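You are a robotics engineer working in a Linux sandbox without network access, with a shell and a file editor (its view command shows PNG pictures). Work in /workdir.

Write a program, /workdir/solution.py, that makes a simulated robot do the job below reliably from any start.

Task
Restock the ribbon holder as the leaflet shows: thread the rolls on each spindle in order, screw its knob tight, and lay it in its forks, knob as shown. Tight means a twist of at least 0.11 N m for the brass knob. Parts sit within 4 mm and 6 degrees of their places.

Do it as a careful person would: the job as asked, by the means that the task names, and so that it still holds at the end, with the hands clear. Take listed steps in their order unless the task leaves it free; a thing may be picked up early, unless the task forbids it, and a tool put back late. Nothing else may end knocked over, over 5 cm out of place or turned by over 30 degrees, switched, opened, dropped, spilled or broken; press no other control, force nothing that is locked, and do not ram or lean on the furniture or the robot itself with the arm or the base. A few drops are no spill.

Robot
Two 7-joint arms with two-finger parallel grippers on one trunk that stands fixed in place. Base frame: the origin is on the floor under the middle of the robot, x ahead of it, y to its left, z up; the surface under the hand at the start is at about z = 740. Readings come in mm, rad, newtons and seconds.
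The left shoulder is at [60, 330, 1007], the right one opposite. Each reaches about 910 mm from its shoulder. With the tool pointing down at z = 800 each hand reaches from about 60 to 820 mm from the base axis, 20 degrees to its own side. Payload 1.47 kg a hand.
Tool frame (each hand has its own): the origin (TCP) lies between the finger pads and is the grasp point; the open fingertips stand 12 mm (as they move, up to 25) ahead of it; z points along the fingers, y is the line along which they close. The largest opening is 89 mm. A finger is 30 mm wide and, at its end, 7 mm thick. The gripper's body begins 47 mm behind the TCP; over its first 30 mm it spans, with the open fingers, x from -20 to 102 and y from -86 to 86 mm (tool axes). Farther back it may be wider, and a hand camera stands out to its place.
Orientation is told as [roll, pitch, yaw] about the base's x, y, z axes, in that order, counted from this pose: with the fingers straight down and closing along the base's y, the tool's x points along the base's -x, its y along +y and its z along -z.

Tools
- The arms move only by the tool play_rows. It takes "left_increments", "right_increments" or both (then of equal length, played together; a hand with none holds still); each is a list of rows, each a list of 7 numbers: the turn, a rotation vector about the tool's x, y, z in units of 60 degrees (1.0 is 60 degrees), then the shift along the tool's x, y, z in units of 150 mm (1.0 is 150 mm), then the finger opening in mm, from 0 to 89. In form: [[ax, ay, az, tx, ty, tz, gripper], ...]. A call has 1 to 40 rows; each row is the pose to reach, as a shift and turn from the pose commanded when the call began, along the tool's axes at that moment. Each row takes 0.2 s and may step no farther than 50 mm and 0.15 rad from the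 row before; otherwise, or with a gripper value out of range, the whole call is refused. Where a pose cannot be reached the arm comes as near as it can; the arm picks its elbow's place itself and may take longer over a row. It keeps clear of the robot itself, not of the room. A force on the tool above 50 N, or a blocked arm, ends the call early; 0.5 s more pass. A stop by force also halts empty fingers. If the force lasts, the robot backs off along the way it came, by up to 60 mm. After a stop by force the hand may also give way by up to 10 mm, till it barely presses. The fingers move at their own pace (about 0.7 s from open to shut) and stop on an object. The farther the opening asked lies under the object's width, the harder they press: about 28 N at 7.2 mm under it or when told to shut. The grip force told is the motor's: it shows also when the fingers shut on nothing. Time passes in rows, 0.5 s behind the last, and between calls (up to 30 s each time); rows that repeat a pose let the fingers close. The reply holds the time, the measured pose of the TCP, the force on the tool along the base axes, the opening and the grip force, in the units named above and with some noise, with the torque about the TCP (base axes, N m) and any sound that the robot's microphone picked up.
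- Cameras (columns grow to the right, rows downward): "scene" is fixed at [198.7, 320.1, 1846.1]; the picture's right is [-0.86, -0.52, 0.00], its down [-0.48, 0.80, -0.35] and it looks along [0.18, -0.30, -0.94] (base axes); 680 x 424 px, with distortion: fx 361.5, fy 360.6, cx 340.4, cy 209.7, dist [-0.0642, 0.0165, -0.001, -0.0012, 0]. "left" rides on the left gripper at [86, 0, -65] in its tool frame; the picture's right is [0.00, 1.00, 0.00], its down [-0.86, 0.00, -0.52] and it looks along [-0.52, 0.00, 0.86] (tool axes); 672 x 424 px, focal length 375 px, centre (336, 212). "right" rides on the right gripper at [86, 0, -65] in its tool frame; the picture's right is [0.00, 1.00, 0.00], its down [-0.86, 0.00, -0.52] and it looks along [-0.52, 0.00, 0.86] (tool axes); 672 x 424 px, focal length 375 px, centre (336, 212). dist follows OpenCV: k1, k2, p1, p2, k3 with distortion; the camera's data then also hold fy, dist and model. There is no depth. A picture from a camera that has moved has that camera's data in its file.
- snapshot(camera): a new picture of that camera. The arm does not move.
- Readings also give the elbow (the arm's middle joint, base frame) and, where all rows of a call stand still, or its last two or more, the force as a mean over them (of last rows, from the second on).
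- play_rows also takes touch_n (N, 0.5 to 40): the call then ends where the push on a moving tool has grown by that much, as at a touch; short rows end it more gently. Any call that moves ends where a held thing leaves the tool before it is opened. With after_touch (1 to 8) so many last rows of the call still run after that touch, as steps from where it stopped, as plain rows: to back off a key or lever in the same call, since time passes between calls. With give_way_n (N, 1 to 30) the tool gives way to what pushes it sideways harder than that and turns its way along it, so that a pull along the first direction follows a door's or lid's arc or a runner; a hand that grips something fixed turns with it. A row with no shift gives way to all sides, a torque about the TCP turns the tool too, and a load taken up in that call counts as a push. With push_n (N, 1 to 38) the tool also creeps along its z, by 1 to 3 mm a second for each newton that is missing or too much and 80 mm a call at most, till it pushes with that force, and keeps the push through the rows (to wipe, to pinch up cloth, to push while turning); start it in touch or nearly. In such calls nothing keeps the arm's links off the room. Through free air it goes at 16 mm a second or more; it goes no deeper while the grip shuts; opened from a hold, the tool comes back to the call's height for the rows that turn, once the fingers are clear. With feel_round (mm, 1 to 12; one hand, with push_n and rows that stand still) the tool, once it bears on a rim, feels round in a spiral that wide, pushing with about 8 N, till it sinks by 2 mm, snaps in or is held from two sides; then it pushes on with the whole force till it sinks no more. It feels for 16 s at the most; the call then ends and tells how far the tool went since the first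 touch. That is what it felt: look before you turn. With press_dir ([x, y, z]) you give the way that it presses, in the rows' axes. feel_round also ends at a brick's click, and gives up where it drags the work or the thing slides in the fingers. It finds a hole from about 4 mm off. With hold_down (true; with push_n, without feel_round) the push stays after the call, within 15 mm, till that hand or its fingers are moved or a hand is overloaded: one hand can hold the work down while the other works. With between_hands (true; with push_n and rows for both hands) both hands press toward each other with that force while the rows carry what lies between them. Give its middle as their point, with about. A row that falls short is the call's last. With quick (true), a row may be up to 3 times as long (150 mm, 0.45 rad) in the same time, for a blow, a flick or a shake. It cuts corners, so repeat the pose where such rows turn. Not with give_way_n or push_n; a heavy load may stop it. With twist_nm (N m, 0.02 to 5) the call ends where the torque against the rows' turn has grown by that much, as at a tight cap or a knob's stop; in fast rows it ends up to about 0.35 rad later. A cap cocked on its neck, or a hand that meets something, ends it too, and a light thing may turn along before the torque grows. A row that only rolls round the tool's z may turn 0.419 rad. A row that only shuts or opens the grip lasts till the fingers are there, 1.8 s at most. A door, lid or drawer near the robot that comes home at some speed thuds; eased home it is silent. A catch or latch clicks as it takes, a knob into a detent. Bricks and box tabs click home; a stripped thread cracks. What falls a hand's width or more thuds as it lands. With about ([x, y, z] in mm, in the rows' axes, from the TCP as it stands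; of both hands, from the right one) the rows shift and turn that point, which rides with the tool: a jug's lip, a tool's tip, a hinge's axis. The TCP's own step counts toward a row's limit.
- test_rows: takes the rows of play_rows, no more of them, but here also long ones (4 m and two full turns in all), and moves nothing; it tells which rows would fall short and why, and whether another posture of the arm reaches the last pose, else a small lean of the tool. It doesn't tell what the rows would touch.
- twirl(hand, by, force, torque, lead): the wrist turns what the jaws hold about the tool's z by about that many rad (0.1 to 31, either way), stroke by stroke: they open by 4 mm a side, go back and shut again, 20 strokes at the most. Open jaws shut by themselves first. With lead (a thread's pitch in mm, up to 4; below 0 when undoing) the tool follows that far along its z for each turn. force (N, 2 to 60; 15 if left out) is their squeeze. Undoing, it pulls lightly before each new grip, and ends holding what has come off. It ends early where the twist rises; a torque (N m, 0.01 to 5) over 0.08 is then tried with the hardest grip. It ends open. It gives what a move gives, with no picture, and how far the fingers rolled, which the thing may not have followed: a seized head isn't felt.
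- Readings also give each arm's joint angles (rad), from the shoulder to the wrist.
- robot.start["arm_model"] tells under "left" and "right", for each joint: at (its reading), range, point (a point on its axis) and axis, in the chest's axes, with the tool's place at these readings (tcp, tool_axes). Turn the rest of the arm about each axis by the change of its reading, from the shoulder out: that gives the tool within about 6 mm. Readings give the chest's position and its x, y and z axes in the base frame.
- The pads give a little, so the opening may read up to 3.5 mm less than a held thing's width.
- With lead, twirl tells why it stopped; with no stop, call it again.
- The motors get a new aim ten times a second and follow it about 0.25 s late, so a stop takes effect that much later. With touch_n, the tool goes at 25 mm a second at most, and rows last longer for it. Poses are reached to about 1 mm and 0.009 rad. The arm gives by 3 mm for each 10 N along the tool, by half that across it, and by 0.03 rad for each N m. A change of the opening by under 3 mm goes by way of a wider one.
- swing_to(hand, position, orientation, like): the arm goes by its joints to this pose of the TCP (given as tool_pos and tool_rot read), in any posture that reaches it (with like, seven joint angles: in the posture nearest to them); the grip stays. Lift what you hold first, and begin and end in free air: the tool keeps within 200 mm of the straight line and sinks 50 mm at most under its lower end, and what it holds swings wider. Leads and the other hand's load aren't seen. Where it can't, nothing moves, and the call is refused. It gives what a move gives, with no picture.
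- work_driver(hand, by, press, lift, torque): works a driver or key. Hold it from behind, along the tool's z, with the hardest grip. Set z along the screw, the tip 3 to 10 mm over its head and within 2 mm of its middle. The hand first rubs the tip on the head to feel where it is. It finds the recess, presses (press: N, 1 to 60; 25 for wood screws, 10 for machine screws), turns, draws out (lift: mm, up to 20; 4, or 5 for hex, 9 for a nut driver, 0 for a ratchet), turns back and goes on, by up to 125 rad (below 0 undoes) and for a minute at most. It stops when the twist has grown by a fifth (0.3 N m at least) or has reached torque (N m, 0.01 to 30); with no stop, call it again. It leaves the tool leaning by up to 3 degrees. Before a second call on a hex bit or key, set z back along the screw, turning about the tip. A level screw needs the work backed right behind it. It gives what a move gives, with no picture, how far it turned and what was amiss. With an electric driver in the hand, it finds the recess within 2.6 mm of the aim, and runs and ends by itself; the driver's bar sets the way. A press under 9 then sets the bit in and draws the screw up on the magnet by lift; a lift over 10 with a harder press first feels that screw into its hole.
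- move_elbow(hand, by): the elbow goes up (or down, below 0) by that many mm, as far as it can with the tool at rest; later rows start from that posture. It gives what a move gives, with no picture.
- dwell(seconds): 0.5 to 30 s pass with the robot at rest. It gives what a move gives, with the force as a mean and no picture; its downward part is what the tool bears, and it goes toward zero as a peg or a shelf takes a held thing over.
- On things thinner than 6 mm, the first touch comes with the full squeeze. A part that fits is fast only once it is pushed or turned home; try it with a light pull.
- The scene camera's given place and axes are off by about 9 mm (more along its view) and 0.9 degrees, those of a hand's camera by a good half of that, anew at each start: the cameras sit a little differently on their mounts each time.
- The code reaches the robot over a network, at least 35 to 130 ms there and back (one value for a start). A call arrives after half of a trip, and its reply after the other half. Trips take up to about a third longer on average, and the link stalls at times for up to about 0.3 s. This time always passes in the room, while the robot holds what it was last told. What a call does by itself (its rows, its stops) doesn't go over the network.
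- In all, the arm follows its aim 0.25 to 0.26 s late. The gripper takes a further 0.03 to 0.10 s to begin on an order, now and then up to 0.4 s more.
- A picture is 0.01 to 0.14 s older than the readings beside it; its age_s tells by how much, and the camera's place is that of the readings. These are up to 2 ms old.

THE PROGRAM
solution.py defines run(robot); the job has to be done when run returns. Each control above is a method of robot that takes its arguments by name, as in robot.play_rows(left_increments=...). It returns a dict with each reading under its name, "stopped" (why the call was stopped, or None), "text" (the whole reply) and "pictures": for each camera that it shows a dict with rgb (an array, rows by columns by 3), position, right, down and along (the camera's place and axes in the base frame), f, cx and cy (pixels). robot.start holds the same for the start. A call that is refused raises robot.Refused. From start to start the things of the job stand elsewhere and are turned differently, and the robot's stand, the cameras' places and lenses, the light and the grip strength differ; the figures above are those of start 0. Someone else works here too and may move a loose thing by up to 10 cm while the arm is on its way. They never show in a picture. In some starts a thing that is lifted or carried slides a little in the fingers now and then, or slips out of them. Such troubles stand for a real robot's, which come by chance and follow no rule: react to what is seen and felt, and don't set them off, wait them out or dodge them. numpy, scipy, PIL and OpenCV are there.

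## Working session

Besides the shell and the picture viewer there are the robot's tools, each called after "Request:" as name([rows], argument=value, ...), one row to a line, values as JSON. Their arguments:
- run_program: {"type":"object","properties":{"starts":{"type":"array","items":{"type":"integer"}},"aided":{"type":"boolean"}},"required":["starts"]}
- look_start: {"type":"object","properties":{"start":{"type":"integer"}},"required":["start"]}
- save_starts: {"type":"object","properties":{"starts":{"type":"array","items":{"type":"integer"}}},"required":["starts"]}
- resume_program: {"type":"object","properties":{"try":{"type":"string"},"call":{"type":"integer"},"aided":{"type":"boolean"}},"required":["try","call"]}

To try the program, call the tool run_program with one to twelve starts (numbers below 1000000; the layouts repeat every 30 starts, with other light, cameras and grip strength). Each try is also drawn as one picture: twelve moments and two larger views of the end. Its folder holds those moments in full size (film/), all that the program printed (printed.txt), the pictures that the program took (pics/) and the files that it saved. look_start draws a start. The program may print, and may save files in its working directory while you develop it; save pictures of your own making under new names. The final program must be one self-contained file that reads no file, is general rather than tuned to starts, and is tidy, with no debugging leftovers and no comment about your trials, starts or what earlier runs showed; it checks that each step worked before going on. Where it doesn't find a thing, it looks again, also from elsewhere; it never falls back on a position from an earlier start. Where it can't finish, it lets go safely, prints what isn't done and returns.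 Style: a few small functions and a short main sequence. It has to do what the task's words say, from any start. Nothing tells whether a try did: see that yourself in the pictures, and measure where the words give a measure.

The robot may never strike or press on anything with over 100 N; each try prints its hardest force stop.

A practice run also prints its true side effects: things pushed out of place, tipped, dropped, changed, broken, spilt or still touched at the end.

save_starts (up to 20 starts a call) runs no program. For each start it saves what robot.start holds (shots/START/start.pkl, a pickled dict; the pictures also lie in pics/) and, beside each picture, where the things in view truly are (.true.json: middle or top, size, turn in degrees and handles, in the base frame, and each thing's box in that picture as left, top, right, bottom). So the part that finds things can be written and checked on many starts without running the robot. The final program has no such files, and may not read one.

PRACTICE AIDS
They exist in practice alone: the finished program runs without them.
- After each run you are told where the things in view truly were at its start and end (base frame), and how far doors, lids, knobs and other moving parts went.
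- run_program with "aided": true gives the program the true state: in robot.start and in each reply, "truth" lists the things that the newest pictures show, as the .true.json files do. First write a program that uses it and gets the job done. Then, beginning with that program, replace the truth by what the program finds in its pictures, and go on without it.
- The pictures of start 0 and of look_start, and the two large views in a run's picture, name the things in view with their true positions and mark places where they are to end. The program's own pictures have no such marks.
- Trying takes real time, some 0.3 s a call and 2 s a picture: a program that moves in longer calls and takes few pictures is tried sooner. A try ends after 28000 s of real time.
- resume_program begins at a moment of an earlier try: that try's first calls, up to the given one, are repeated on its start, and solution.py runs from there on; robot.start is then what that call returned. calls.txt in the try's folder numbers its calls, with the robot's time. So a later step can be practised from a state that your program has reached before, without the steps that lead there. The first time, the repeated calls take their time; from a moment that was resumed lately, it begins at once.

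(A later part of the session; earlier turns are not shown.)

```bash
cd /workdir; cat src/c_*.py
```

```text
# ---------------------------------------------------------------- the parts

TABLE = 740.0
# The leaflet's rolls from the hex head on; colours are shares of a roll's white core.
NARROW = {"red": (0.75, 0.19, 0.24), "orange": (0.92, 0.50, 0.20), "yellow": (0.94, 0.89, 0.21),
          "green": (0.22, 0.61, 0.33), "blue": (0.21, 0.38, 0.84), "purple": (0.46, 0.27, 0.73),
          "white": (0.95, 0.98, 1.00)}
WIDE = {"pink": (0.95, 0.60, 0.79), "teal": (0.16, 0.63, 0.67), "black": (0.19, 0.20, 0.22),
        "gold": (0.74, 0.62, 0.32), "brown": (0.40, 0.27, 0.22)}
RIBBONS = {**NARROW, **WIDE}
COLOURS = {**RIBBONS, "knob": (0.85, 0.68, 0.22), "spindle": (0.5, 0.5, 0.52), "table": (0.82, 0.76, 0.64)}
# Each part as cylinders along its z: radius, from, to.
SHAPES = {**{name: [(26, 0, 19.6)] for name in NARROW}, **{name: [(29, 0, 27.8)] for name in WIDE},
          "knob": [(14, 0, 3), (7.5, 3, 21), (16, 21, 33)],
          "spindle": [(22, 0, 7), (7.5, 7, 25), (14, 25, 28), (7, 28, 173), (4, 173, 183)]}
COLLAR, SHOULDER, TIP = 28, 172.3, 183
# Bands along a long part: their look, radius and place.
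SPINDLE_BANDS = ([("dark", 20, 3.5), ("dark", 13, 26.5), ("steel", 4, 179)]
                 + [("steel", 7, z) for z in (13, 20, *range(33, 173, 17))])
FLAT = (9, 9, 0, 0, 0, 0)


class Part:
    def __init__(self, name, pose=None, shape=None):
        self.name, self.pose, self.lost, self.loose = name, pose, pose is None, True
        self.dropped = False
        self.kind = "roll" if name in RIBBONS else name
        self.shape = shape or SHAPES[name]
        self.height = self.shape[-1][2]
        self.width = 14 if name == "spindle" else 2 * max(radius for radius, _, _ in self.shape)
        self.bands = SPINDLE_BANDS if name == "spindle" else []

    @property
    def standing(self):
        return self.pose[2, 2] > 0.95

    @property
    def middle(self):
        return place(self.pose, self.height / 2 * Z)

    def solids(self, pose=None, inset=0):
        """Points on each of its cylinders."""
        pose = self.pose if pose is None else pose
        return [place(pose, np.vstack([circle(r, z, int(r * 0.7) + 2)
                                       for z in np.linspace(low + inset, high - inset, int((high - low) / 11) + 2)
                                       for r in np.arange(radius - inset, 2.5, -14)]))
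                for radius, low, high in self.shape]

    def rests(self):
        """The poses in which it can rest on the table, standing first."""
        lean, z = {"knob": (87, 15), "spindle": (94.5, 20.5)}.get(self.name, (90, self.width / 2))
        lying = frame([0 if self.name == "spindle" else -self.height / 2, 0, z], turn(Y, lean))
        return [frame(), lying] + [frame(self.height * Z, turn(Y, 180))] * (self.name == "knob")


class Assembly(Part):
    """A spindle with its rolls and its knob on."""

    def __init__(self, rolls, pose):
        radius, pitch = rolls[0].width / 2, rolls[0].height
        knob = [(r, low + SHOULDER, high + SHOULDER) for r, low, high in SHAPES["knob"]]
        super().__init__("assembly", pose, SHAPES["spindle"][:3] + [(radius, COLLAR, SHOULDER)] + knob)
        self.play = SHOULDER - COLLAR - pitch * len(rolls)
        self.bands = [(roll.name, radius, COLLAR + (k + share) * pitch) for k, roll in enumerate(rolls)
                      for share in (0.2, 0.8) if roll.name not in ("white", "black")]
        self.bands += [("knob", 16, SHOULDER + z) for z in (23, 31)]


def height(name):
    return SHAPES[name][-1][2]


def hex_edges():
    flats = [turn(Z, angle) for angle in range(30, 390, 60)]
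    return np.array([[*axes @ [20, y, 7], *axes @ X, 0] for axes in flats for y in np.linspace(-9, 9, 8)])


def outline(name):
    """The edges by which a part is located, and the feature that falls across them."""
    if name == "knob":
        return np.r_[round_edge(15.5, 32.5, facing=-1), round_edge(14, 0, facing=1)], brassiness
    if name == "assembly":
        return np.r_[round_edge(14, SHOULDER + 3), round_edge(14, SHOULDER, facing=1)], brassiness
    if name == "spindle":
        return hex_edges(), darkness
    second = round_edge(26, height(name), facing=-1) if name == "white" else round_edge(12.25, height(name))
    return np.r_[round_edge(7.8, height(name), inward=True), second], lightness


def best_trace(views, name, guesses, slack):
    """The best fit of a part's outline from several first guesses, with the share of it that lies on an edge."""
    return max((trace(views, guess, *outline(name), slack, (4, 3, 2, 1.5, 1)) for guess in guesses),
               key=lambda fit: fit[1])


def shade_of(view, name):
    """The tint that a colour has in this camera."""
    return view.arm.table_tint + tint(200 * np.array(COLOURS[name])) - tint(200 * np.array(COLOURS["table"]))


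def shows(view, points, name, rather_than):
    """Whether most of these points look more like one colour than like another."""
    tints = tint(view.sample(points[None])[0])
    lead = norm(tints - shade_of(view, rather_than), axis=1) - norm(tints - shade_of(view, name), axis=1)
    return np.sum(lead > 0) > max(np.sum(lead < 0), len(points) / 5)


def ribbon_colour(view, top):
    """Which roll has its upper face here, if any."""
    rings = view.sample(place(top, [circle(10, 0), circle(19, 0)]))
    if np.isnan(rings[0]).mean() > 0.2:
        return None
    core, ribbon = np.median(np.nan_to_num(rings), 1)
    misses = {name: norm(ribbon / (core + 1e-6) - colour) for name, colour in RIBBONS.items()}
    name = min(misses, key=misses.get)
    return name if misses[name] < 0.3 else None


def find_rolls(view, middle, half):
    """The rolls that lie flat on the table in one picture: their poses by colour."""
    grid = top_view(middle, half, TABLE + 24)
    light = lightness(view.sample(grid))
    ring = band_mean(light, 8.5, 11.5)
    spread = np.sqrt(np.maximum(band_mean(light ** 2, 8.5, 11.5) - ring ** 2, 0))
    rolls = {}
    for point in peaks(ring - spread - band_mean(light, 0, 5), grid, 0.25):
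        name = ribbon_colour(view, frame(point))
        if name and name not in rolls:
            top = height(name) * Z
            guess = frame(view.hit(point, TABLE + top[2]) - top)
            pose, share = trace([view], guess, *outline(name), (9, 9, 9, 0, 0, 0), (2, 1.5, 1))
            if share > 0.75:
                perched = pose[2, 3] > TABLE + 5 and norm(view.pose[:3, 3] - point) < 220
                rolls[name] = pose if perched else frame(view.hit(place(pose, top), TABLE + top[2]) - top)
    return rolls


def calibrate(arm, views, middle, half):
    """Finds how the camera sits on its mount from the rolls that its pictures show; returns their poses."""
    seen = [(view, name, place(pose, height(name) * Z)) for view in views
            for name, pose in find_rolls(view, middle, half).items()]
    names = sorted({name for _, name, _ in seen})
    if len(seen) - len(names) < 4:
        raise Mishap("too few rolls are in view")
    tops = np.array([np.median([top for _, n, top in seen if n == name], 0) for name in names])
    seen = [(view, names.index(name), view.project(top)) for view, name, top in seen]

    def misses(x):
        arm.mount = x[:6] * [4, 4, 4, 0.01, 0.01, 0.01]
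        poses, points = {view: view.pose for view in views}, tops + x[6:].reshape(-1, 2) @ [X, Y]
        return np.r_[np.ravel([view.project(points[k], poses[view]) - pixel for view, k, pixel in seen]), 0.15 * x[:6]]

    x = np.zeros(6 + 2 * len(names))
    for loss, scale in ("soft_l1", 1.0), ("cauchy", 0.25):
        x = least_squares(misses, x, loss=loss, f_scale=scale).x
    misses(x)
    return {name: frame([*(top[:2] + d), TABLE]) for name, top, d in zip(names, tops, x[6:].reshape(-1, 2))}


def shades(view):
    """The picture in shares of the table's brightness."""
    table = table_colours(view)
    return view.image / np.nanpercentile(table if np.isfinite(table).any() else view.image.reshape(-1, 3), 75, 0)


def likeness(view, name, known, fixtures):
    """A map of how much each pixel looks like this part rather than what it lies on; known solids count for less."""
    def rather_than(other):
        wanted = shade_of(view, name) - shade_of(view, other)
        return 2 * (tint(view.image) - shade_of(view, other)) @ wanted / (wanted @ wanted) - 0.4

    like, shade, unsure = rather_than("table"), shades(view), 0.4 if name == "spindle" else 0.55
    if name == "knob":  # glare pales the brass, but brightens it
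        like = np.maximum(like, -0.5) + np.maximum(shade[..., 1] - 1.03, 0) / 0.15
    if name == "spindle":
        like = np.maximum(like * (shade[..., 0] < 1), (0.55 - shade[..., 0]) / 0.15)
    on_grey = unsure if name in ("spindle", "white", "black") else np.clip(rather_than("spindle"), unsure, 1)
    most = np.select([view.covered(known), view.covered(fixtures)], [unsure, on_grey], 1)
    return np.clip(like, 0, most).astype(np.float32)


def support(maps, points):
    """For each row of points, how far the maps agree that they lie inside the part."""
    samples = np.concatenate([view.sample(points, image) for view, image in maps], 1)
    return np.nansum(samples, 1) / np.maximum(np.isfinite(samples).sum(1), min(len(maps), 1.5) * 0.9 * points.shape[1])


def spill(maps, solids):
    """How far the maps show the part just outside these solids."""
    rims = [image[view.covered(solids, 11) & ~view.covered(solids, 1)] for view, image in maps]
    return np.nan_to_num(np.nanmean(np.concatenate(rims)))


def fit_rest(maps, points, seed, yaws):
    """The place and yaw near a seed at which the points have the most support."""
    moves = np.unique(filled([-1] * 3, [1] * 3, 2) * [1, 1, 0.5 * (len(yaws) > 1)], axis=0)
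    tries = np.array([[*seed[:2], yaw] for yaw in yaws]) + (0 if len(yaws) > 1 else 11 * moves)
    for size, keep in (8, 24), (5, 16), (3, 8), (2, 4), (1, 4), (1, 1):
        tries = (tries[:, None] + size * moves).reshape(-1, 3)
        axes = Rot.from_euler("z", tries[:, 2:], degrees=True).as_matrix()
        scores = support(maps, points @ axes.transpose(0, 2, 1) + (tries * [1, 1, 0] + TABLE * Z)[:, None])
        best = scores.reshape(-1, len(moves)).argmax(1) + np.arange(0, len(tries), len(moves))
        tries = tries[best[np.argsort(-scores[best])[:keep]]]
    return scores.max(), frame([*tries[0, :2], TABLE], turn(Z, tries[0, 2]))


def find_part(views, part, known, fixtures, spots):
    """Where a part rests, in any attitude, near one of the spots on the table; None if nowhere."""
    maps = [(view, likeness(view, part.name, known, fixtures)) for view in views]
    core = np.r_[circle(8, 5, 6), circle(3, 12, 3)]
    coarse = np.concatenate([support(maps, chunk[:, None] + core) for chunk in np.array_split(spots, 4)])
    fits, favour = [], (0, 0.1) if part.name == "spindle" else (0.02 if part.dropped else 0.2, 0, 0)
    for seed in peaks(coarse, spots, 0.45, 25, 5):
        for k, rest in enumerate(part.rests()):
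            solids = part.solids(rest, 1.2)
            points = np.vstack(solids[:3] if k == 0 else solids)
            half_turn = 90 if part.kind == "roll" else 180
            score, pose = fit_rest(maps, points, seed, range(-half_turn, half_turn, 8) if k == 1 else [0])
            if score > 0.68:
                slop = spill(maps, part.solids(pose @ rest)) if part.name == "knob" else 0
                fits.append((score + favour[k] - slop, pose @ rest))
    return max(fits, key=lambda fit: fit[0], default=(0, None))[1]


def band_map(view, name, known):
    """How much each pixel looks like such a band: dark, a narrow grey sheen outside the known solids, or a hue."""
    grey = shade_of(view, "spindle")
    tints = tint(view.image) - grey
    if name == "dark":
        return np.clip((0.5 - shades(view)[..., 0]) / 0.12, 0, 1)
    if name == "steel":
        sheen = shades(view)[..., 0] * np.clip(1.8 - 2 * norm(tints, axis=-1) / norm(grey - view.arm.table_tint), 0, 1)
        narrow, wide = (cv2.morphologyEx(np.nan_to_num(sheen), cv2.MORPH_OPEN, np.ones((n, n))) for n in (5, 27))
        ridges = np.where(np.isnan(sheen), np.nan, narrow - wide)
        return np.clip(ridges / 0.2 - 0.4, 0, np.where(view.covered(known, 15), 0.3, 1))
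    wanted = shade_of(view, name) - grey
    along = tints @ unit(wanted)
    across = norm(tints - along[..., None] * unit(wanted), axis=-1)
    return np.clip(np.minimum(4 * along / norm(wanted) - 1.6, 2 - 6 * across / (abs(along) + 0.1)), 0, 1)


def band_support(maps, part, guesses):
    """For each guess (middle, then axis), how well each band in view fills its outline and ends there."""
    middles, axes, scores = guesses[:, :3], guesses[:, 3:], []
    for view, images in maps:
        side = np.cross(axes, view.pose[:3, 3] - middles)
        side /= norm(side, axis=1, keepdims=True)
        front = np.cross(side, axes)
        ring = np.stack([a * side + np.sqrt(max(1 - a * a, 0)) * front for a in (-1.15, 1.15, -0.9, 0.9, -0.4, 0.4)], 1)
        for name, radius, z in part.bands:
            samples = view.sample((middles + (z - part.height / 2) * axes)[:, None] + radius * ring, images[name])
            scores.append(np.nan_to_num(samples - 0.3) @ [-0.2, -0.2, 0.25, 0.25, 0.25, 0.25])
    return np.sum(scores, 0) / (len(part.bands) * min(len(maps), 3)) + 0.18


def find_long_part(views, part, known, spots):
    """Where a spindle, bare or full, lies or leans near these spots, by its bands; None if nowhere."""
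    names = {name for name, _, _ in part.bands}
    maps = [(view, {name: band_map(view, name, known).astype(np.float32) for name in names}) for view in views]
    random = np.random.default_rng(0)
    guesses = np.c_[random.choice(spots, 30000) + (part.width / 2 + random.uniform(0, 70, (30000, 1))) * Z,
                    random.normal(size=(30000, 3)) * [1, 1, 0.15]]
    for spread in np.geomspace(14, 0.5, 20):
        guesses[:, 3:] /= norm(guesses[:, 3:], axis=1, keepdims=True)
        lowest = guesses[:, 2] - abs(guesses[:, 5]) * part.height / 2
        scores = band_support(maps, part, guesses) * (lowest > TABLE - 5) * (abs(guesses[:, 5]) < 0.7)
        best = guesses[np.argsort(-scores)[:60]]
        guesses = np.repeat(best, 40, 0) + spread * random.normal(size=(2400, 6)) * np.repeat([1, 0.015], 3)
        guesses[::8, 3:] *= -1
    middle, axis = np.split(best[best[:, 3:] @ best[0, 3:] > 0.99].mean(0), 2)
    found = scores.max() > (0.66 if part.name == "spindle" else 0.45)
    return frame(middle - part.height / 2 * axis, upright(unit(axis))) if found else None


def stud_contrast(view, tip):
    """How much a spindle's bright stud stands out from what is round it, within 4 mm of this place."""
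    light = lightness(view.sample(top_view(tip[:2], (20, 20), tip[2] - 8, 1.0)))
    contrast = band_mean(light, 0, 4, 1.0) - band_mean(light, 10, 15, 1.0)
    return np.nan_to_num(contrast[17:24, 17:24]).max()
```

```bash
cd /workdir; cat src/e_*.py; cat dev/g1.py dev/pics.py
```

```text
# ---------------------------------------------------------------- what is where

TRUNK = np.vstack([circle(60, z, 24) for z in range(740, 1000, 20)] + [filled((50, -200, 950), (50, 200, 1060), 25)])
# Viewpoints for the left arm, mirrored for the right: the bench's x and y, distance and heading.
SURVEY = [(60, 290, 500, 60), (20, 170, 320, 85), (80, 110, 330, 0), (20, 170, 320, -85), (60, 230, 500, -70)]
SWEEP = [(x, y, 380, heading) for x, heading in ((-70, 20), (200, -20)) for y in (60, 260, 460)]


class Cell:
    """The arms, the parts, and what else stands on the table."""

    def __init__(self, robot):
        self.arms = [Arm(robot, "left"), Arm(robot, "right")]
        self.parts = [Part(name) for name in [*RIBBONS, "knob", "knob", "spindle", "spindle"]]
        self.bench = self.leaflet = self.spots = None
        self.fixed, self.fixtures, self.backdrop, self.surveys = np.empty((0, 3)), [], [], 0

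    def furnish(self, bench, leaflet):
        self.bench, self.leaflet = bench, leaflet
        back = filled((BACK_STRIP, -HALF_WIDTH, 0), (BACK_STRIP, HALF_WIDTH, 150), 25)
        self.fixed = np.vstack([place(leaflet, LEAFLET), place(bench, back)]
                               + [place(bench, filled(*box)) for box in FIXTURES])
        self.fixtures = list(place(bench, corners(FIXTURES)))
        self.backdrop = [*place(bench, corners(OFF_TABLE)), place(leaflet, LEAFLET),
                         place(leaflet, filled((0, -215, 0), (160, 215, 0), 99))]
        spots = place(bench, filled((FRONT_EDGE, -HALF_WIDTH, 0), (BACK_STRIP, HALF_WIDTH, 0), 5)[::2])
        ahead, aside, _ = place(inv(leaflet), spots).T
        self.spots = spots[(ahead < 0) | (abs(aside) > 215)]

    def floor(self, point):
        """The height of what lies under a point: the block, the holder's plate or the table."""
        x, y, _ = place(inv(self.bench), point)
        return TABLE + sum(high[2] for low, high in (BLOCK, PLATE) if low[0] < x < high[0] and low[1] < y < high[1])

    def solids(self, *but):
        left_out = [*but, *(arm.load for arm in self.arms)]
        return [solid for part in self.parts if not (part.lost or part in left_out) for solid in part.solids()]

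    def obstacles(self, *but):
        return np.vstack([self.fixed, *self.solids(*but)])

    def loose(self, name):
        return [part for part in self.parts if part.name == name and part.loose]

    def nearest(self, name, point):
        return min(self.loose(name), key=lambda part: np.inf if part.pose is None else norm(part.middle - point))

    def arm_for(self, point):
        return min(self.arms, key=lambda arm: norm(arm.shoulder - point) + 60 * arm.parked)


def viewpoint(arm, target, distance, heading):
    """A pose whose camera looks down at the target, leaning only as far as the arm's reach needs."""
    side = unit(np.cross(target - arm.shoulder, Z))
    for lean in range(0, 60, 4):
        axes = turn(side, lean) @ tool(heading, 31)
        pose = frame(target - axes @ (CAMERA + distance * ALONG), axes)
        back = -axes @ ALONG
        pose = shifted(pose, back * max(0, CLEAR_Z - pose[2, 3]) / back[2])
        if arm.stretch(pose) < 600:
            break
    return pose


def look_from(cell, arm, pose):
    travel(cell, arm, arm.within_reach(pose))
    return arm.look()


def look_at(cell, arm, target, distance, heading):
    return look_from(cell, arm, viewpoint(arm, target, distance, heading))


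def look_round(cell, point, distance, offsets=((-30, -50, 0), (-30, 50, 0))):
    """Pictures of a point of the bench from several sides."""
    arm = cell.arm_for(place(cell.bench, point))
    return [look_at(cell, arm, place(arm.bench, point) + offset, distance, 0) for offset in offsets]


def tour(cell, arm, bench, stops):
    return [look_at(cell, arm, place(bench, [x, arm.sign * y, 20]), distance, arm.sign * heading)
            for x, y, distance, heading in stops]


def survey(cell):
    """Calibrates each camera and finds the bench, the leaflet and the parts; a repeat looks from more places."""
    arm, stops = cell.arms[cell.surveys % 2], SURVEY + SWEEP * (cell.surveys > 0)
    cell.surveys += 1
    rough = spot_bench(look_at(cell, arm, np.array([600, 100 * arm.sign, TABLE + 10]), 560, 0))
    views = []
    for arm in cell.arms[::-1] if arm.side == "right" else cell.arms:
        own = tour(cell, arm, rough, stops)
        note_rolls(cell, calibrate(arm, own, place(rough, [80, 0, 0])[:2], (270, 540)))
        arm.bench = fit_bench(own, rough)
        arm.table_tint = np.nanmedian(tint(np.vstack([table_colours(view) for view in own])), 0)
        views += own
    if norm(difference(cell.arms[0].bench, cell.arms[1].bench)[:3]) > 5:
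        raise Mishap("the cameras disagree on the holder's place")
    cell.furnish(cell.arms[0].bench, find_leaflet(views, cell.arms[0].bench))
    for part in cell.parts:
        if part.lost:
            locate(cell, part, views, cell.spots)


def note_rolls(cell, poses):
    for part in cell.parts:
        if part.loose and part.name in poses:
            part.pose, part.lost, part.dropped = poses[part.name], False, False


def locate(cell, part, views, spots):
    """Finds a part near these spots of the table in new pictures, or marks it lost."""
    part.lost = True
    if part.kind == "roll":
        low, high = spots.min(0)[:2], spots.max(0)[:2]
        for view in views:
            note_rolls(cell, find_rolls(view, (low + high) / 2, (high - low) / 2 + 15))
    if part.lost and (part.kind != "roll" or part.dropped):
        known = cell.backdrop + cell.solids()
        pose = None if part.kind == "assembly" else find_part(views, part, known, cell.fixtures, spots)
        if part.bands and (pose is None or pose[2, 2] < 0.9) and (part.dropped or part.kind == "assembly"):
            leaning = find_long_part(views, part, known + [place(cell.bench, LABEL)], spots)
            pose = pose if leaning is None else leaning
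        if pose is not None:
            part.pose, part.lost = pose, False
    if not part.lost and not part.bands:
        sunk = cell.floor(part.middle) - np.vstack(part.solids())[:, 2].min()
        part.pose = shifted(part.pose, max(sunk, 0) * Z)
    return not part.lost


def near(cell, part, radius):
    return cell.spots[norm((cell.spots - part.middle)[:, :2], axis=1) < radius]


def seek(cell, part):
    """Looks for a lost part round its last place, then all over the table."""
    if part.pose is not None:
        target = near(cell, part, 300)[norm(near(cell, part, 300) - part.middle, axis=1).argmin()]
        arm = cell.arm_for(target)
        views = [look_at(cell, arm, target + [x, y, 0], 380, 0) for x, y in ((-70, 0), (40, 90), (40, -90))]
        if locate(cell, part, views, near(cell, part, 250)):
            return
    part.dropped = True
    if not locate(cell, part, sum((tour(cell, arm, cell.bench, SWEEP) for arm in cell.arms), []), cell.spots):
        raise Unfinished(f"the {part.name} is nowhere to be seen")
from pics import *
import lib
r=Pics('036_start141',44); cell=r.cell
for k in cell.loose('knob'): locate(cell,k,r.survey,cell.spots)
a,b=cell.loose('spindle'); a.pose=frame([470,175,744]); a.lost=False; b.dropped=True
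print([(n,r.F[n][-8],r.view(n).pose[:3,3].astype(int).tolist()) for n in r.ns if 70<n<140])
f=lib.band_support; S=[]
def spy(*a): o=f(*a); S.append(o.max()); return o
lib.band_support=spy
def test(ns,rad):
    V=[r.view(n) for n in ns]; b.pose=frame([586,281,764-91]); b.lost=True; spots=near(cell,b,rad); known=cell.backdrop+cell.solids()
    for P in find_part(V,b,known,cell.fixtures,spots),find_long_part(V,b,known,spots):
        print(ns[0],len(ns),None if P is None else (place(P,91.5*Z),P[:3,2]))
    print(' score %.2f'%S[-1])
if __name__=='__main__':
    montage([label(r.view(n).raw[:,:,::-1].copy(),n) for n in r.ns if 74<n<100],'m.png',4,0.6)
    test([76,78,80],250); test([82,84],130); test([86,88],130); test([86,88,90],250)
from lib import *
class Pics:
    "views of an unrecorded run, from its pics folder"
    def __init__(s,run,gap=36):
        d=f'/workdir/runs/{run}'; ns=[int(l.split()[0]) for l in open(d+'/calls.txt') if 'snapshot' in l]
        F=sorted([f for f in glob.glob(d+'/pics/*.png') if not os.path.basename(f).startswith('000_')],key=lambda f:int(os.path.basename(f).split('_')[0]))
        s.F=dict(zip(ns,F)); s.ns=ns; s.gap=gap
        s.cell=cell=Cell(types.SimpleNamespace(start=pickle.load(open('/workdir/shots/0/start.pkl','rb')))); s.arms={a.side:a for a in cell.arms}
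        V=[s.view(n,89) for n in ns[:11]]; B=spot_bench(V[0])
        for a in cell.arms:
            v=[x for x in V[1:] if x.arm is a]; note_rolls(cell,calibrate(a,v,place(B,[80,0,0])[:2],(270,540))); a.bench=fit_bench(v,B)
            a.table_tint=np.nanmedian(tint(np.vstack([table_colours(x) for x in v])),0)
        cell.furnish(cell.arms[0].bench,find_leaflet(V[1:],cell.arms[0].bench)); s.survey=V[1:]
    def view(s,n,gap=None):
        f=s.F[n]; p=json.load(open(f[:-4]+'.json')); p['rgb']=cv2.imread(f)[:,:,::-1]; a=s.arms['left' if 'left' in f else 'right']
        mount=frame(CAMERA,np.array([Y,np.cross(ALONG,Y),ALONG]).T)
        a.pose=frame(p['position'],np.array([p['right'],p['down'],p['along']]).T)@inv(mount); a.gap=gap or s.gap
        v=View(p,a); v.raw=p['rgb']; v.n=n; return v
```

```bash
cd /workdir; cat src/g_*.py
```

```text
# ---------------------------------------------------------------- picking up and putting down

def approach(arm, part, pose):
    """The pose from which the hand closes in on a grasp."""
    if part.kind == "assembly":
        return pose @ frame(-55 * Z)
    return arm.within_reach(shifted(pose, (85 if part.kind == "spindle" else 55) * Z))


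def close_looks(arm, part, pose):
    """The poses over a grasp from which the camera sees the part well, if there are any."""
    if part.standing and part.kind == "roll" and pose[2, 2] < -0.5:
        return [approach(arm, part, pose)]
    if part.standing and pose[2, 2] < -0.97:
        return [shifted(raised(pose, CLEAR_Z), aside * pose[:3, 1]) for aside in (-45, 45)]
    return []


def confirm(cell, arm, part, pose):
    """Looks at a part from over its grasp, or else from farther off; tells whether it is still where it was."""
    middle, axis, arm.opening = part.middle, part.pose[:3, 2], opening_for(part)
    across = unit(np.cross(axis, Z)) if part.bands and not part.standing else Y
    farther = [viewpoint(arm, middle * [1, 1, 0] + [-40, 0, TABLE] + aside * across, 300, 0) for aside in (-55, 55)]
    for stops in close_looks(arm, part, pose), farther:
        views = [look_from(cell, arm, stop) for stop in stops]
        if views and locate(cell, part, views, near(cell, part, 130)):
            break
    else:
        return False
    if part.kind == "spindle" and part.standing:
        guesses = [spun(part.pose, yaw) for yaw in range(0, 60, 10)]
        part.pose = best_trace(views, "spindle", guesses, (9, 9, 0, 0, 0, 0.3))[0]
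    return norm(part.middle - middle) < 15 and part.pose[:3, 2] @ axis > 0.95


def reach_for(cell, arm, part, grip):
    """Brings the open fingers round a part, feeling the way in; returns the grasp and the pose before it."""
    price, pose = best_spin(arm, part, part.pose, grip, 25, cell.obstacles(part))
    if price == np.inf:
        raise Mishap(f"there is no room round the {part.name}")
    arm.opening, start = opening_for(part), approach(arm, part, pose)
    travel(cell, arm, start)
    if arm.flipped:
        straighten(cell, arm)
        travel(cell, arm, start)
    part.lost = True
    if not arm.move(pose, 10, touch_n=5):
        arm.blocked.append(pose)
        arm.move(start, 15)
        raise Mishap(f"the fingers met something over the {part.name}")
    return pose, start


def take(cell, arm, part, grip):
    """Grasps a part and lifts it a little."""
    pose, start = reach_for(cell, arm, part, grip)
    if part.kind == "knob" and part.standing:
        centre, share = trace([arm.look()], pose @ inv(grip), *outline("knob"), FLAT)
        pose = centre @ grip if share > 0.4 else pose
    arm.settle(pose, tolerance=0.6 if part.kind == "knob" else 1.5)
    arm.grip(0)
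    if not -5 < arm.gap - part.width < 2:
        arm.grip(opening_for(part))
        arm.move(start, 15)
        raise Mishap(f"the fingers did not close on the {part.name}")
    arm.load, arm.in_hand = part, inv(arm.pose) @ (part.pose if part.kind == "spindle" else pose @ inv(grip))
    if part.kind == "spindle" and part.standing:
        head, share = trace([arm.look()], part.pose, *outline("spindle"), FLAT)
        arm.in_hand = inv(arm.pose) @ (head if share > 0.4 else part.pose)
    arm.move(shifted(arm.pose, 25 * Z), 8)


def check_hold(arm, slack):
    """Measures in a picture how the part sits in the fingers."""
    held = arm.pose @ arm.in_hand
    guesses = [held @ frame(slide * Z) for slide in ((0, -3, 3, -6, -9, -12) if slack[2] else [0])]
    pose, share = best_trace([arm.look()], arm.load.name, guesses, slack)
    if share < 0.35:
        raise Mishap(f"the {arm.load.name} has shifted in the fingers")
    arm.in_hand = inv(arm.pose) @ pose


def aim(cell, arm, goal, step=10):
    """The tool pose that best brings the held part to a goal."""
    price, pose = best_spin(arm, arm.load, arm.bench @ goal.pose, inv(arm.in_hand), goal.lift,
                            cell.obstacles(*goal.beside), step)
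    if price == np.inf:
        raise Mishap(f"the {arm.load.name} can't be put in place as it is held")
    return pose


def release(arm, rise):
    part, arm.load = arm.load, None
    part.pose, part.lost = arm.pose @ arm.in_hand, False
    arm.grip(opening_for(part) - 2)
    arm.move(arm.within_reach(shifted(arm.pose, rise * Z)), 25)


def put_down(cell, arm, goal):
    pose, part = aim(cell, arm, goal), arm.load
    travel(cell, arm, shifted(pose, goal.lift * Z))
    arm.move(shifted(pose, -2 * Z), 3, touch_n=3)
    release(arm, 70)
    part.pose, part.dropped = arm.bench @ goal.pose, not part.standing


def fetch(cell, part, goal):
    """Brings a part into a hand, held so that it can be put at the goal; returns that arm."""
    for _ in range(6):
        if part.lost:
            seek(cell, part)
        plan = plan_fetch(cell, part, goal)
        if not plan:
            make_room(cell, part)
            continue
        arm, grip, pose, stopover = plan
        if confirm(cell, arm, part, pose):
            take(cell, arm, part, grip)
            if not stopover:
                return arm
            put_down(cell, arm, stopover)
    raise Mishap(f"the {part.name} could not be picked up")


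def set_aside(cell, part, away_from):
    """Moves a part to bare table, well away from the sockets and from a point; tells whether it could."""
    for goal in free_places(cell, part, part.middle):
        spot = goal.pose[:3, 3]
        if (norm(spot[:2] / [95, 190]) > 1 and norm(place(cell.bench, spot) - away_from) > 110
                and plan_grasp(cell, part, part.pose, goal)):
            put_down(cell, fetch(cell, part, goal), goal)
            return True
    return False


def make_room(cell, part):
    """Sets the nearest loose neighbour of a part aside; without one, the part is looked for anew."""
    own = np.vstack(part.solids())
    gaps = {other: norm(own - other.pose[:3, 3], axis=1).min() for other in cell.parts
            if other is not part and other.loose and not other.lost and other.standing and other.kind != "assembly"}
    if not any(gaps[other] < 90 and set_aside(cell, other, part.middle) for other in sorted(gaps, key=gaps.get)):
        part.lost = True
        raise Mishap(f"no hand can get at the {part.name}")


def free_hands(cell):
    """Puts down what a hand still holds, upright or else on its side, and opens empty fingers."""
    for arm in cell.arms:
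        for places in free_places, side_places:
            for goal in places(cell, arm.load, arm.pose[:3, 3]) if arm.load else []:
                pose = arm.bench @ goal.pose
                if best_spin(arm, arm.load, pose, inv(arm.in_hand), goal.lift, cell.obstacles())[0] < np.inf:
                    put_down(cell, arm, goal)
                    break
        if not arm.load and arm.opening == 0:
            arm.grip(max(arm.gap + 10, 44))


def let_go(cell):
    """Leaves both hands empty and raised, as far as that can be done."""
    try:
        free_hands(cell)
    except Mishap as mishap:
        print("While letting go:", mishap)
    for arm in cell.arms:
        if not arm.load:
            arm.move(arm.within_reach(raised(arm.pose, CLEAR_Z)), 25)


def achieve(cell, step, *arguments):
    """Repeats a step that checks its own work until it has worked."""
    for arm in cell.arms:
        arm.balks, arm.blocked = 0, []
    for attempt in range(5):
        try:
            if attempt:
                free_hands(cell)
            return step(cell, *arguments)
        except (Mishap, cell.arms[0].robot.Refused) as mishap:
            print(f"{step.__name__}: {mishap}")
    raise Unfinished(f"{step.__name__} failed again and again")
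```

```bash
cd /workdir; cat src/a_*.py src/b_*.py
```

```text
"""Restocks the ribbon holder: seats both spindles in their sockets, then for each one threads its rolls,
screws its knob tight and lays it in its forks. Lengths are in mm, poses are 4 x 4 matrices in the base frame."""
import cv2
import numpy as np
from scipy.optimize import least_squares
from scipy.spatial.transform import Rotation as Rot

X, Y, Z = np.eye(3)
inv, norm = np.linalg.inv, np.linalg.norm


class Mishap(Exception):
    """A step went wrong and may be tried again."""


class Unfinished(Exception):
    """A step can't be done."""


# ---------------------------------------------------------------- geometry

def unit(v):
    return np.asarray(v, float) / norm(v)


def turn(axis, degrees):
    return Rot.from_rotvec(np.radians(degrees) * np.asarray(axis, float)).as_matrix()


def upright(axis):
    """The least rotation that takes the base's z to this axis."""
    side = np.cross(Z, axis)
    return turn(unit(side) if norm(side) > 1e-9 else X, np.degrees(np.arctan2(norm(side), axis[2])))


def frame(point=(0, 0, 0), axes=np.eye(3)):
    pose = np.eye(4)
    pose[:3, :3], pose[:3, 3] = axes, point
    return pose


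def place(pose, points):
    return np.asarray(points, float) @ pose[:3, :3].T + pose[:3, 3]


def shifted(pose, by):
    return frame(pose[:3, 3] + by, pose[:3, :3])


def raised(pose, z):
    return shifted(pose, max(z - pose[2, 3], 0) * Z)


def spun(pose, degrees):
    return pose @ frame(axes=turn(Z, degrees))


def twist(pose, six):
    """A pose shifted and turned a little, along its own axes."""
    return pose @ frame(six[:3], Rot.from_rotvec(six[3:]).as_matrix())


def difference(a, b):
    """The twist that takes one pose to another."""
    step = inv(a) @ b
    return np.r_[step[:3, 3], Rot.from_matrix(step[:3, :3]).as_rotvec()]


def line(a, b, step=40):
    six = difference(a, b)
    count = int(max(norm(six[:3]) / step, norm(six[3:]) / 0.14)) + 1
    return [twist(a, six * k / count) for k in range(1, count + 1)]


def circle(radius, z, count=48):
    angles = np.linspace(0, 2 * np.pi, count, endpoint=False)
    return np.c_[radius * np.cos(angles), radius * np.sin(angles), np.full(count, z)]


def corners(boxes):
    picks = np.array(np.meshgrid([0, 1], [0, 1], [0, 1])).reshape(3, 8).T
    return np.where(picks, boxes[:, None, 1], boxes[:, None, 0])


def filled(low, high, spacing=11):
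    """Points all through a box."""
    spans = [np.linspace(a, b, int((b - a) / spacing) + 2) for a, b in zip(low, high)]
    return np.stack(np.meshgrid(*spans), -1).reshape(-1, 3)


# ---------------------------------------------------------------- the arms

DOWN = np.diag([-1.0, 1.0, -1.0])
CAMERA, ALONG = np.array([86, 0, -65.0]), unit([-0.52, 0, 0.86])
HEEL = np.array([0, 0, -247.0])  # the wrist lies beside this point of the tool's axis, on the elbow's side
WRIST_OFFSET, WRIST_RADIUS, MOST_STRETCH = 76, 55, 616


def tool(heading, tilt):
    """Tool axes with the camera toward this heading, and raised by this tilt (degrees)."""
    return turn(Z, heading - 180) @ turn(Y, tilt) @ DOWN


def finger_reach(gap):
    """How far the fingertips stand ahead of the TCP at this opening."""
    return np.sqrt(55 ** 2 - (gap / 2 - 9) ** 2) - 30


def gripper_boxes(gap):
    """The hand as boxes (low corner, high corner) in the tool frame; the first four are the fingers."""
    tip, y = finger_reach(gap), gap / 2
    boxes = [[(-15, y, tip - 18), (15, y + 8, tip)], [(-15, y, -50), (15, y + 18, tip - 18)]]
    boxes += [[(a[0], -b[1], a[2]), (b[0], -a[1], b[2])] for a, b in boxes]
    return np.array(boxes + [[(-20, -y - 42, -95), (20, y + 42, -47)], [(-44, -56, -125), (30, 56, -85)],
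                             [(-46, -56, -300), (46, 56, -125)], [(30, -15, -130), (90, 15, -88)],
                             [(76, -15, -100), (112, 15, -60)]], float)


class Arm:
    def __init__(self, robot, side):
        self.robot, self.side, self.sign = robot, side, 1 if side == "left" else -1
        model = robot.start["arm_model"][side]
        self.shoulder = np.add(model["point"][0], robot.start["chest position"])
        self.roll_sign = np.sign(np.dot(model["axis"][6], model["tool_axes"][2]))
        self.opening, self.parked, self.balks, self.blocked = 89, False, 0, []
        self.load = self.in_hand = None  # the part held, and its pose in the tool frame
        self.mount, self.table_tint, self.bench = np.zeros(6), None, None  # as this arm's camera finds them
        self.read(robot.start)

    def read(self, reply):
        def get(name):
            return reply[f"{self.side}_{name}"]
        self.pose = frame(get("tool_pos"), Rot.from_euler("xyz", get("tool_rot")).as_matrix() @ DOWN)
        self.gap, self.joints, self.stopped = get("finger_gap"), get("joint angles"), reply["stopped"]

    @property
    def askew(self):
        """Whether the elbow has wandered round the shoulder, or the wrist has turned over."""
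        return abs(self.joints[2]) > 0.9 or abs(self.joints[4]) > 2 or self.joints[5] < 0

    @property
    def flipped(self):
        """Whether the shoulder has turned over, which leaves it little of its range."""
        return abs(self.joints[2]) > 1.6

    def stretch(self, pose):
        """The distance from shoulder to wrist that a pose needs."""
        x, y, z = place(inv(pose), self.shoulder) - HEEL
        return np.hypot(np.hypot(x, y) - WRIST_OFFSET, z)

    def wrists(self, pose):
        """Where the wrist is at a pose, with the elbow low, halfway or on top."""
        toward = (place(inv(pose), self.shoulder + np.outer([0, 300, 600], Z)) - HEEL) * [1, 1, 0]
        return place(pose, HEEL + WRIST_OFFSET * toward / norm(toward, axis=1, keepdims=True))

    def within_reach(self, pose):
        inward = unit((self.shoulder - pose[:3, 3]) * [1, 1, 0])
        for _ in range(4):
            pose = shifted(pose, max(self.stretch(pose) - MOST_STRETCH - 2, 0) * inward)
        return pose

    def polar(self, pose):
        """A pose as distance, bearing and height from the shoulder, the tool's lean and its roll."""
        x, y, z = pose[:3, 3] - self.shoulder
        bearing = np.degrees(np.arctan2(y, x))
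        axes = turn(Z, -bearing) @ pose[:3, :3]
        lean = upright(-axes[:, 2])
        camera = lean.T @ axes[:, 0]
        return np.array([np.hypot(x, y), bearing, z, *Rot.from_matrix(lean).as_rotvec()[:2],
                         np.degrees(np.arctan2(camera[1], camera[0]))])

    def unpolar(self, distance, bearing, z, lean_x, lean_y, roll):
        outward, lean = turn(Z, bearing), Rot.from_rotvec([lean_x, lean_y, 0]).as_matrix()
        return frame(self.shoulder + outward @ [distance, 0, z], outward @ lean @ tool(roll, 0))

    def arc(self, start, goal, step=40):
        """Poses on an arc round the shoulder that never winds the wrist up."""
        a, b = self.polar(start), self.polar(goal)
        if abs(a[5]) > 90 and a[5] * self.roll_sign * self.joints[6] > 0 and abs(self.joints[6]) > 1.5:
            a[5] -= 360 * np.sign(a[5])
        d = b - a
        length = norm([d[0], np.radians(d[1]) * max(a[0], b[0]), d[2]])
        count = int(max(length / step, (norm(d[3:5]) + np.radians(abs(d[5]) + abs(d[1]))) / 0.14)) + 1
        return [self.unpolar(*a + d * k / count) for k in range(1, count + 1)]

    def play(self, poses, **options):
        """Plays poses as rows; tells whether they all ran."""
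        for k in range(0, len(poses), 40):
            steps = [difference(self.pose, pose) for pose in poses[k:k + 40]]
            rows = [[*s[3:] / np.radians(60), *s[:3] / 150, self.opening] for s in steps]
            self.read(self.robot.play_rows(**{self.side + "_increments": rows}, **options))
            self.check_load()
            if self.stopped:
                return False
        return True

    def check_load(self):
        if self.load and (self.gap < self.load.width - 7 or "left the" in str(self.stopped)):
            part, self.load = self.load, None
            part.pose, part.lost, part.dropped = self.pose @ self.in_hand, True, True
            raise Mishap(f"the {part.name} slipped out of the fingers")

    def move(self, goal, step=40, **options):
        return self.play(line(self.pose, goal, step) + [goal], **options)

    def settle(self, goal, point=(0, 0, 0), tolerance=0.5):
        """Moves until a point of the tool reads as it would at the goal."""
        for _ in range(5):
            if norm((place(goal, point) - place(self.pose, point)) * [1, 1, 0.5]) < tolerance:
                return
            self.move(goal)

    def swing(self, pose, joints):
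        position, angles = list(pose[:3, 3]), list(Rot.from_matrix(pose[:3, :3] @ DOWN).as_euler("xyz"))
        self.read(self.robot.swing_to(hand=self.side, position=position, orientation=angles, like=joints))
        self.check_load()

    def grip(self, opening):
        self.opening = opening
        self.play([self.pose] * 2)

    def look(self):
        return View(self.robot.snapshot(camera=self.side)["pictures"][self.side], self)


# ---------------------------------------------------------------- pictures

class View:
    """A hand camera's picture; what the fingers hide is NaN."""

    def __init__(self, picture, arm):
        axes = np.array([picture["right"], picture["down"], picture["along"]]).T
        self.told, self.arm = frame(picture["position"], Rot.from_matrix(axes).as_matrix()), arm
        self.f, self.centre = picture["f"], np.array([picture["cx"], picture["cy"]]) - 0.5
        self.image = picture["rgb"].astype(np.float32)
        self.image[self.covered(place(arm.pose, corners(gripper_boxes(arm.gap)[:4])), 19)] = np.nan

    @property
    def pose(self):
        return twist(self.told, self.arm.mount)

    def project(self, points, pose=None):
        pose = self.pose if pose is None else pose
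        local = (points - pose[:3, 3]) @ pose[:3, :3]
        return np.clip(local[..., :2] / np.maximum(local[..., 2:], 1) * self.f + self.centre, -9999, 9999)

    def hit(self, point, z):
        """Where the ray through a point meets this height."""
        eye = self.pose[:3, 3]
        return eye + (point - eye) * (z - eye[2]) / (point[2] - eye[2])

    def covered(self, solids, margin=7):
        """Which pixels show these convex solids."""
        mask = np.zeros(self.image.shape[:2], np.uint8)
        for points in solids:
            cv2.fillConvexPoly(mask, cv2.convexHull(self.project(points).astype(np.int32)), 1)
        return cv2.dilate(mask, np.ones((margin, margin))) > 0

    def sample(self, points, image=None):
        """The picture (or a map of its size) at a two-dimensional array of points."""
        pixels = self.project(points).astype(np.float32)
        return cv2.remap(self.image if image is None else image, pixels[..., 0], pixels[..., 1],
                         cv2.INTER_LINEAR, borderValue=(np.nan,) * 3)


def lightness(colours):
    return np.log(colours.min(-1) + 40)


def darkness(colours):
    return -np.log(np.maximum(colours[..., 0] - 0.6 * colours[..., 2], 0) + 50)


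def brassiness(colours):
    return np.log((colours[..., 0] + 20) / (colours[..., 2] + 20))


def tint(colours):
    logs = np.log(colours + 12)
    return logs - logs.mean(-1, keepdims=True)


def round_edge(radius, z, inward=False, facing=0):
    """Rows of point, normal toward the darker side, and which way that must face to be seen."""
    return np.c_[circle(radius, z), circle(-1 if inward else 1, 0), np.full(48, facing)]


def find_edges(view, pose, outline, feature, reach):
    """Where the feature falls along each normal: the points, the planes through their rays, and a weight."""
    points, normals = place(pose, outline[:, :3]), outline[:, 3:6] @ pose[:3, :3].T
    eye = view.pose[:3, 3]
    pixel = norm(eye - pose[:3, 3]) / view.f
    steps = np.arange(-reach - pixel, reach + pixel * 1.01, pixel / 4)
    profile = feature(view.sample(points[:, None] + steps[:, None] * normals[:, None]))
    fall = np.nan_to_num(cv2.GaussianBlur(profile[:, :-6] - profile[:, 6:], (5, 1), 0))
    best = np.clip(fall.argmax(1), 1, fall.shape[1] - 2)
    a, b, c = (fall[np.arange(len(best)), best + k] for k in (-1, 0, 1))
    offset = steps[best + 3] + pixel / 8 * np.clip((a - c) / np.minimum(a - 2 * b + c, -1e-6), -1, 1)
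    found = points + offset[:, None] * normals
    planes = np.cross(found - eye, np.cross(pose[:3, 2], normals))
    planes /= norm(planes, axis=1, keepdims=True)
    seen = (np.sum(normals * (eye - points), 1) * outline[:, 6] >= 0) & ~np.isnan(profile).any(1)
    return outline[seen, :3], found[seen], planes[seen], np.clip(b[seen], 0, 1) / pixel, np.full(seen.sum(), pixel)


def trace(views, pose, outline, feature, slack, reaches=(4, 2, 1)):
    """Fits an outline to the pictures' edges, within the slack of each of the pose's six freedoms.
    Returns the pose and the share of the outline in view that lies on an edge."""
    six, slack, share = np.zeros(6), np.array(slack, float), 0
    for reach in reaches:
        parts = [find_edges(view, twist(pose, six), outline, feature, reach) for view in views]
        local, found, planes, weight, pixel = (np.concatenate(column) for column in zip(*parts))
        if len(local) < 12:
            return pose, 0
        normals = planes @ pose[:3, :3]
        slopes = np.c_[normals, np.cross(Rot.from_rotvec(six[3:]).apply(local), normals)] * slack
        for scale in np.geomspace(reach, 0.4 * np.median(pixel), 6):
            miss = np.sum(planes * (found - place(twist(pose, six), local)), 1)
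            w = 10 * weight ** 2 / (1 + (miss / scale) ** 2) ** 2
            so_far = six / np.maximum(slack, 1e-9)
            six += slack * np.linalg.solve(slopes.T * w @ slopes + np.eye(6), slopes.T * w @ miss - so_far)
        on_edge = (abs(miss) < 0.7 * pixel + 0.2) & (weight * pixel > 0.08)
        share = on_edge.sum() / max(len(miss), len(outline) / 4)
    return twist(pose, six), share


def top_view(middle, half, z, step=2.0):
    xs, ys = (np.arange(-h, h + 1, step) + m for m, h in zip(middle, half))
    return np.stack(np.meshgrid(xs, ys, [z], indexing="ij"), -1)[:, :, 0]


def band_mean(image, inner, outer, step=2.0):
    """The mean over a ring round each point of a top view."""
    span = np.arange(-(outer // step), outer // step + 1) * step
    distance = np.hypot(span, span[:, None])
    kernel = ((distance >= inner) & (distance <= outer)).astype(np.float32)
    known = cv2.filter2D(np.isfinite(image).astype(np.float32), -1, kernel)
    total = cv2.filter2D(np.nan_to_num(image), -1, kernel)
    return np.where(known > 0.6 * kernel.sum(), total / (known + 1e-6), np.nan)


def peaks(score, grid, floor, apart=30, most=30):
    score, found = np.nan_to_num(score, nan=-9), []
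    while len(found) < most and score.max() > floor:
        point = grid[np.unravel_index(score.argmax(), score.shape)]
        found.append(point)
        score[norm(grid - point, axis=-1) < apart] = -9
    return found
```

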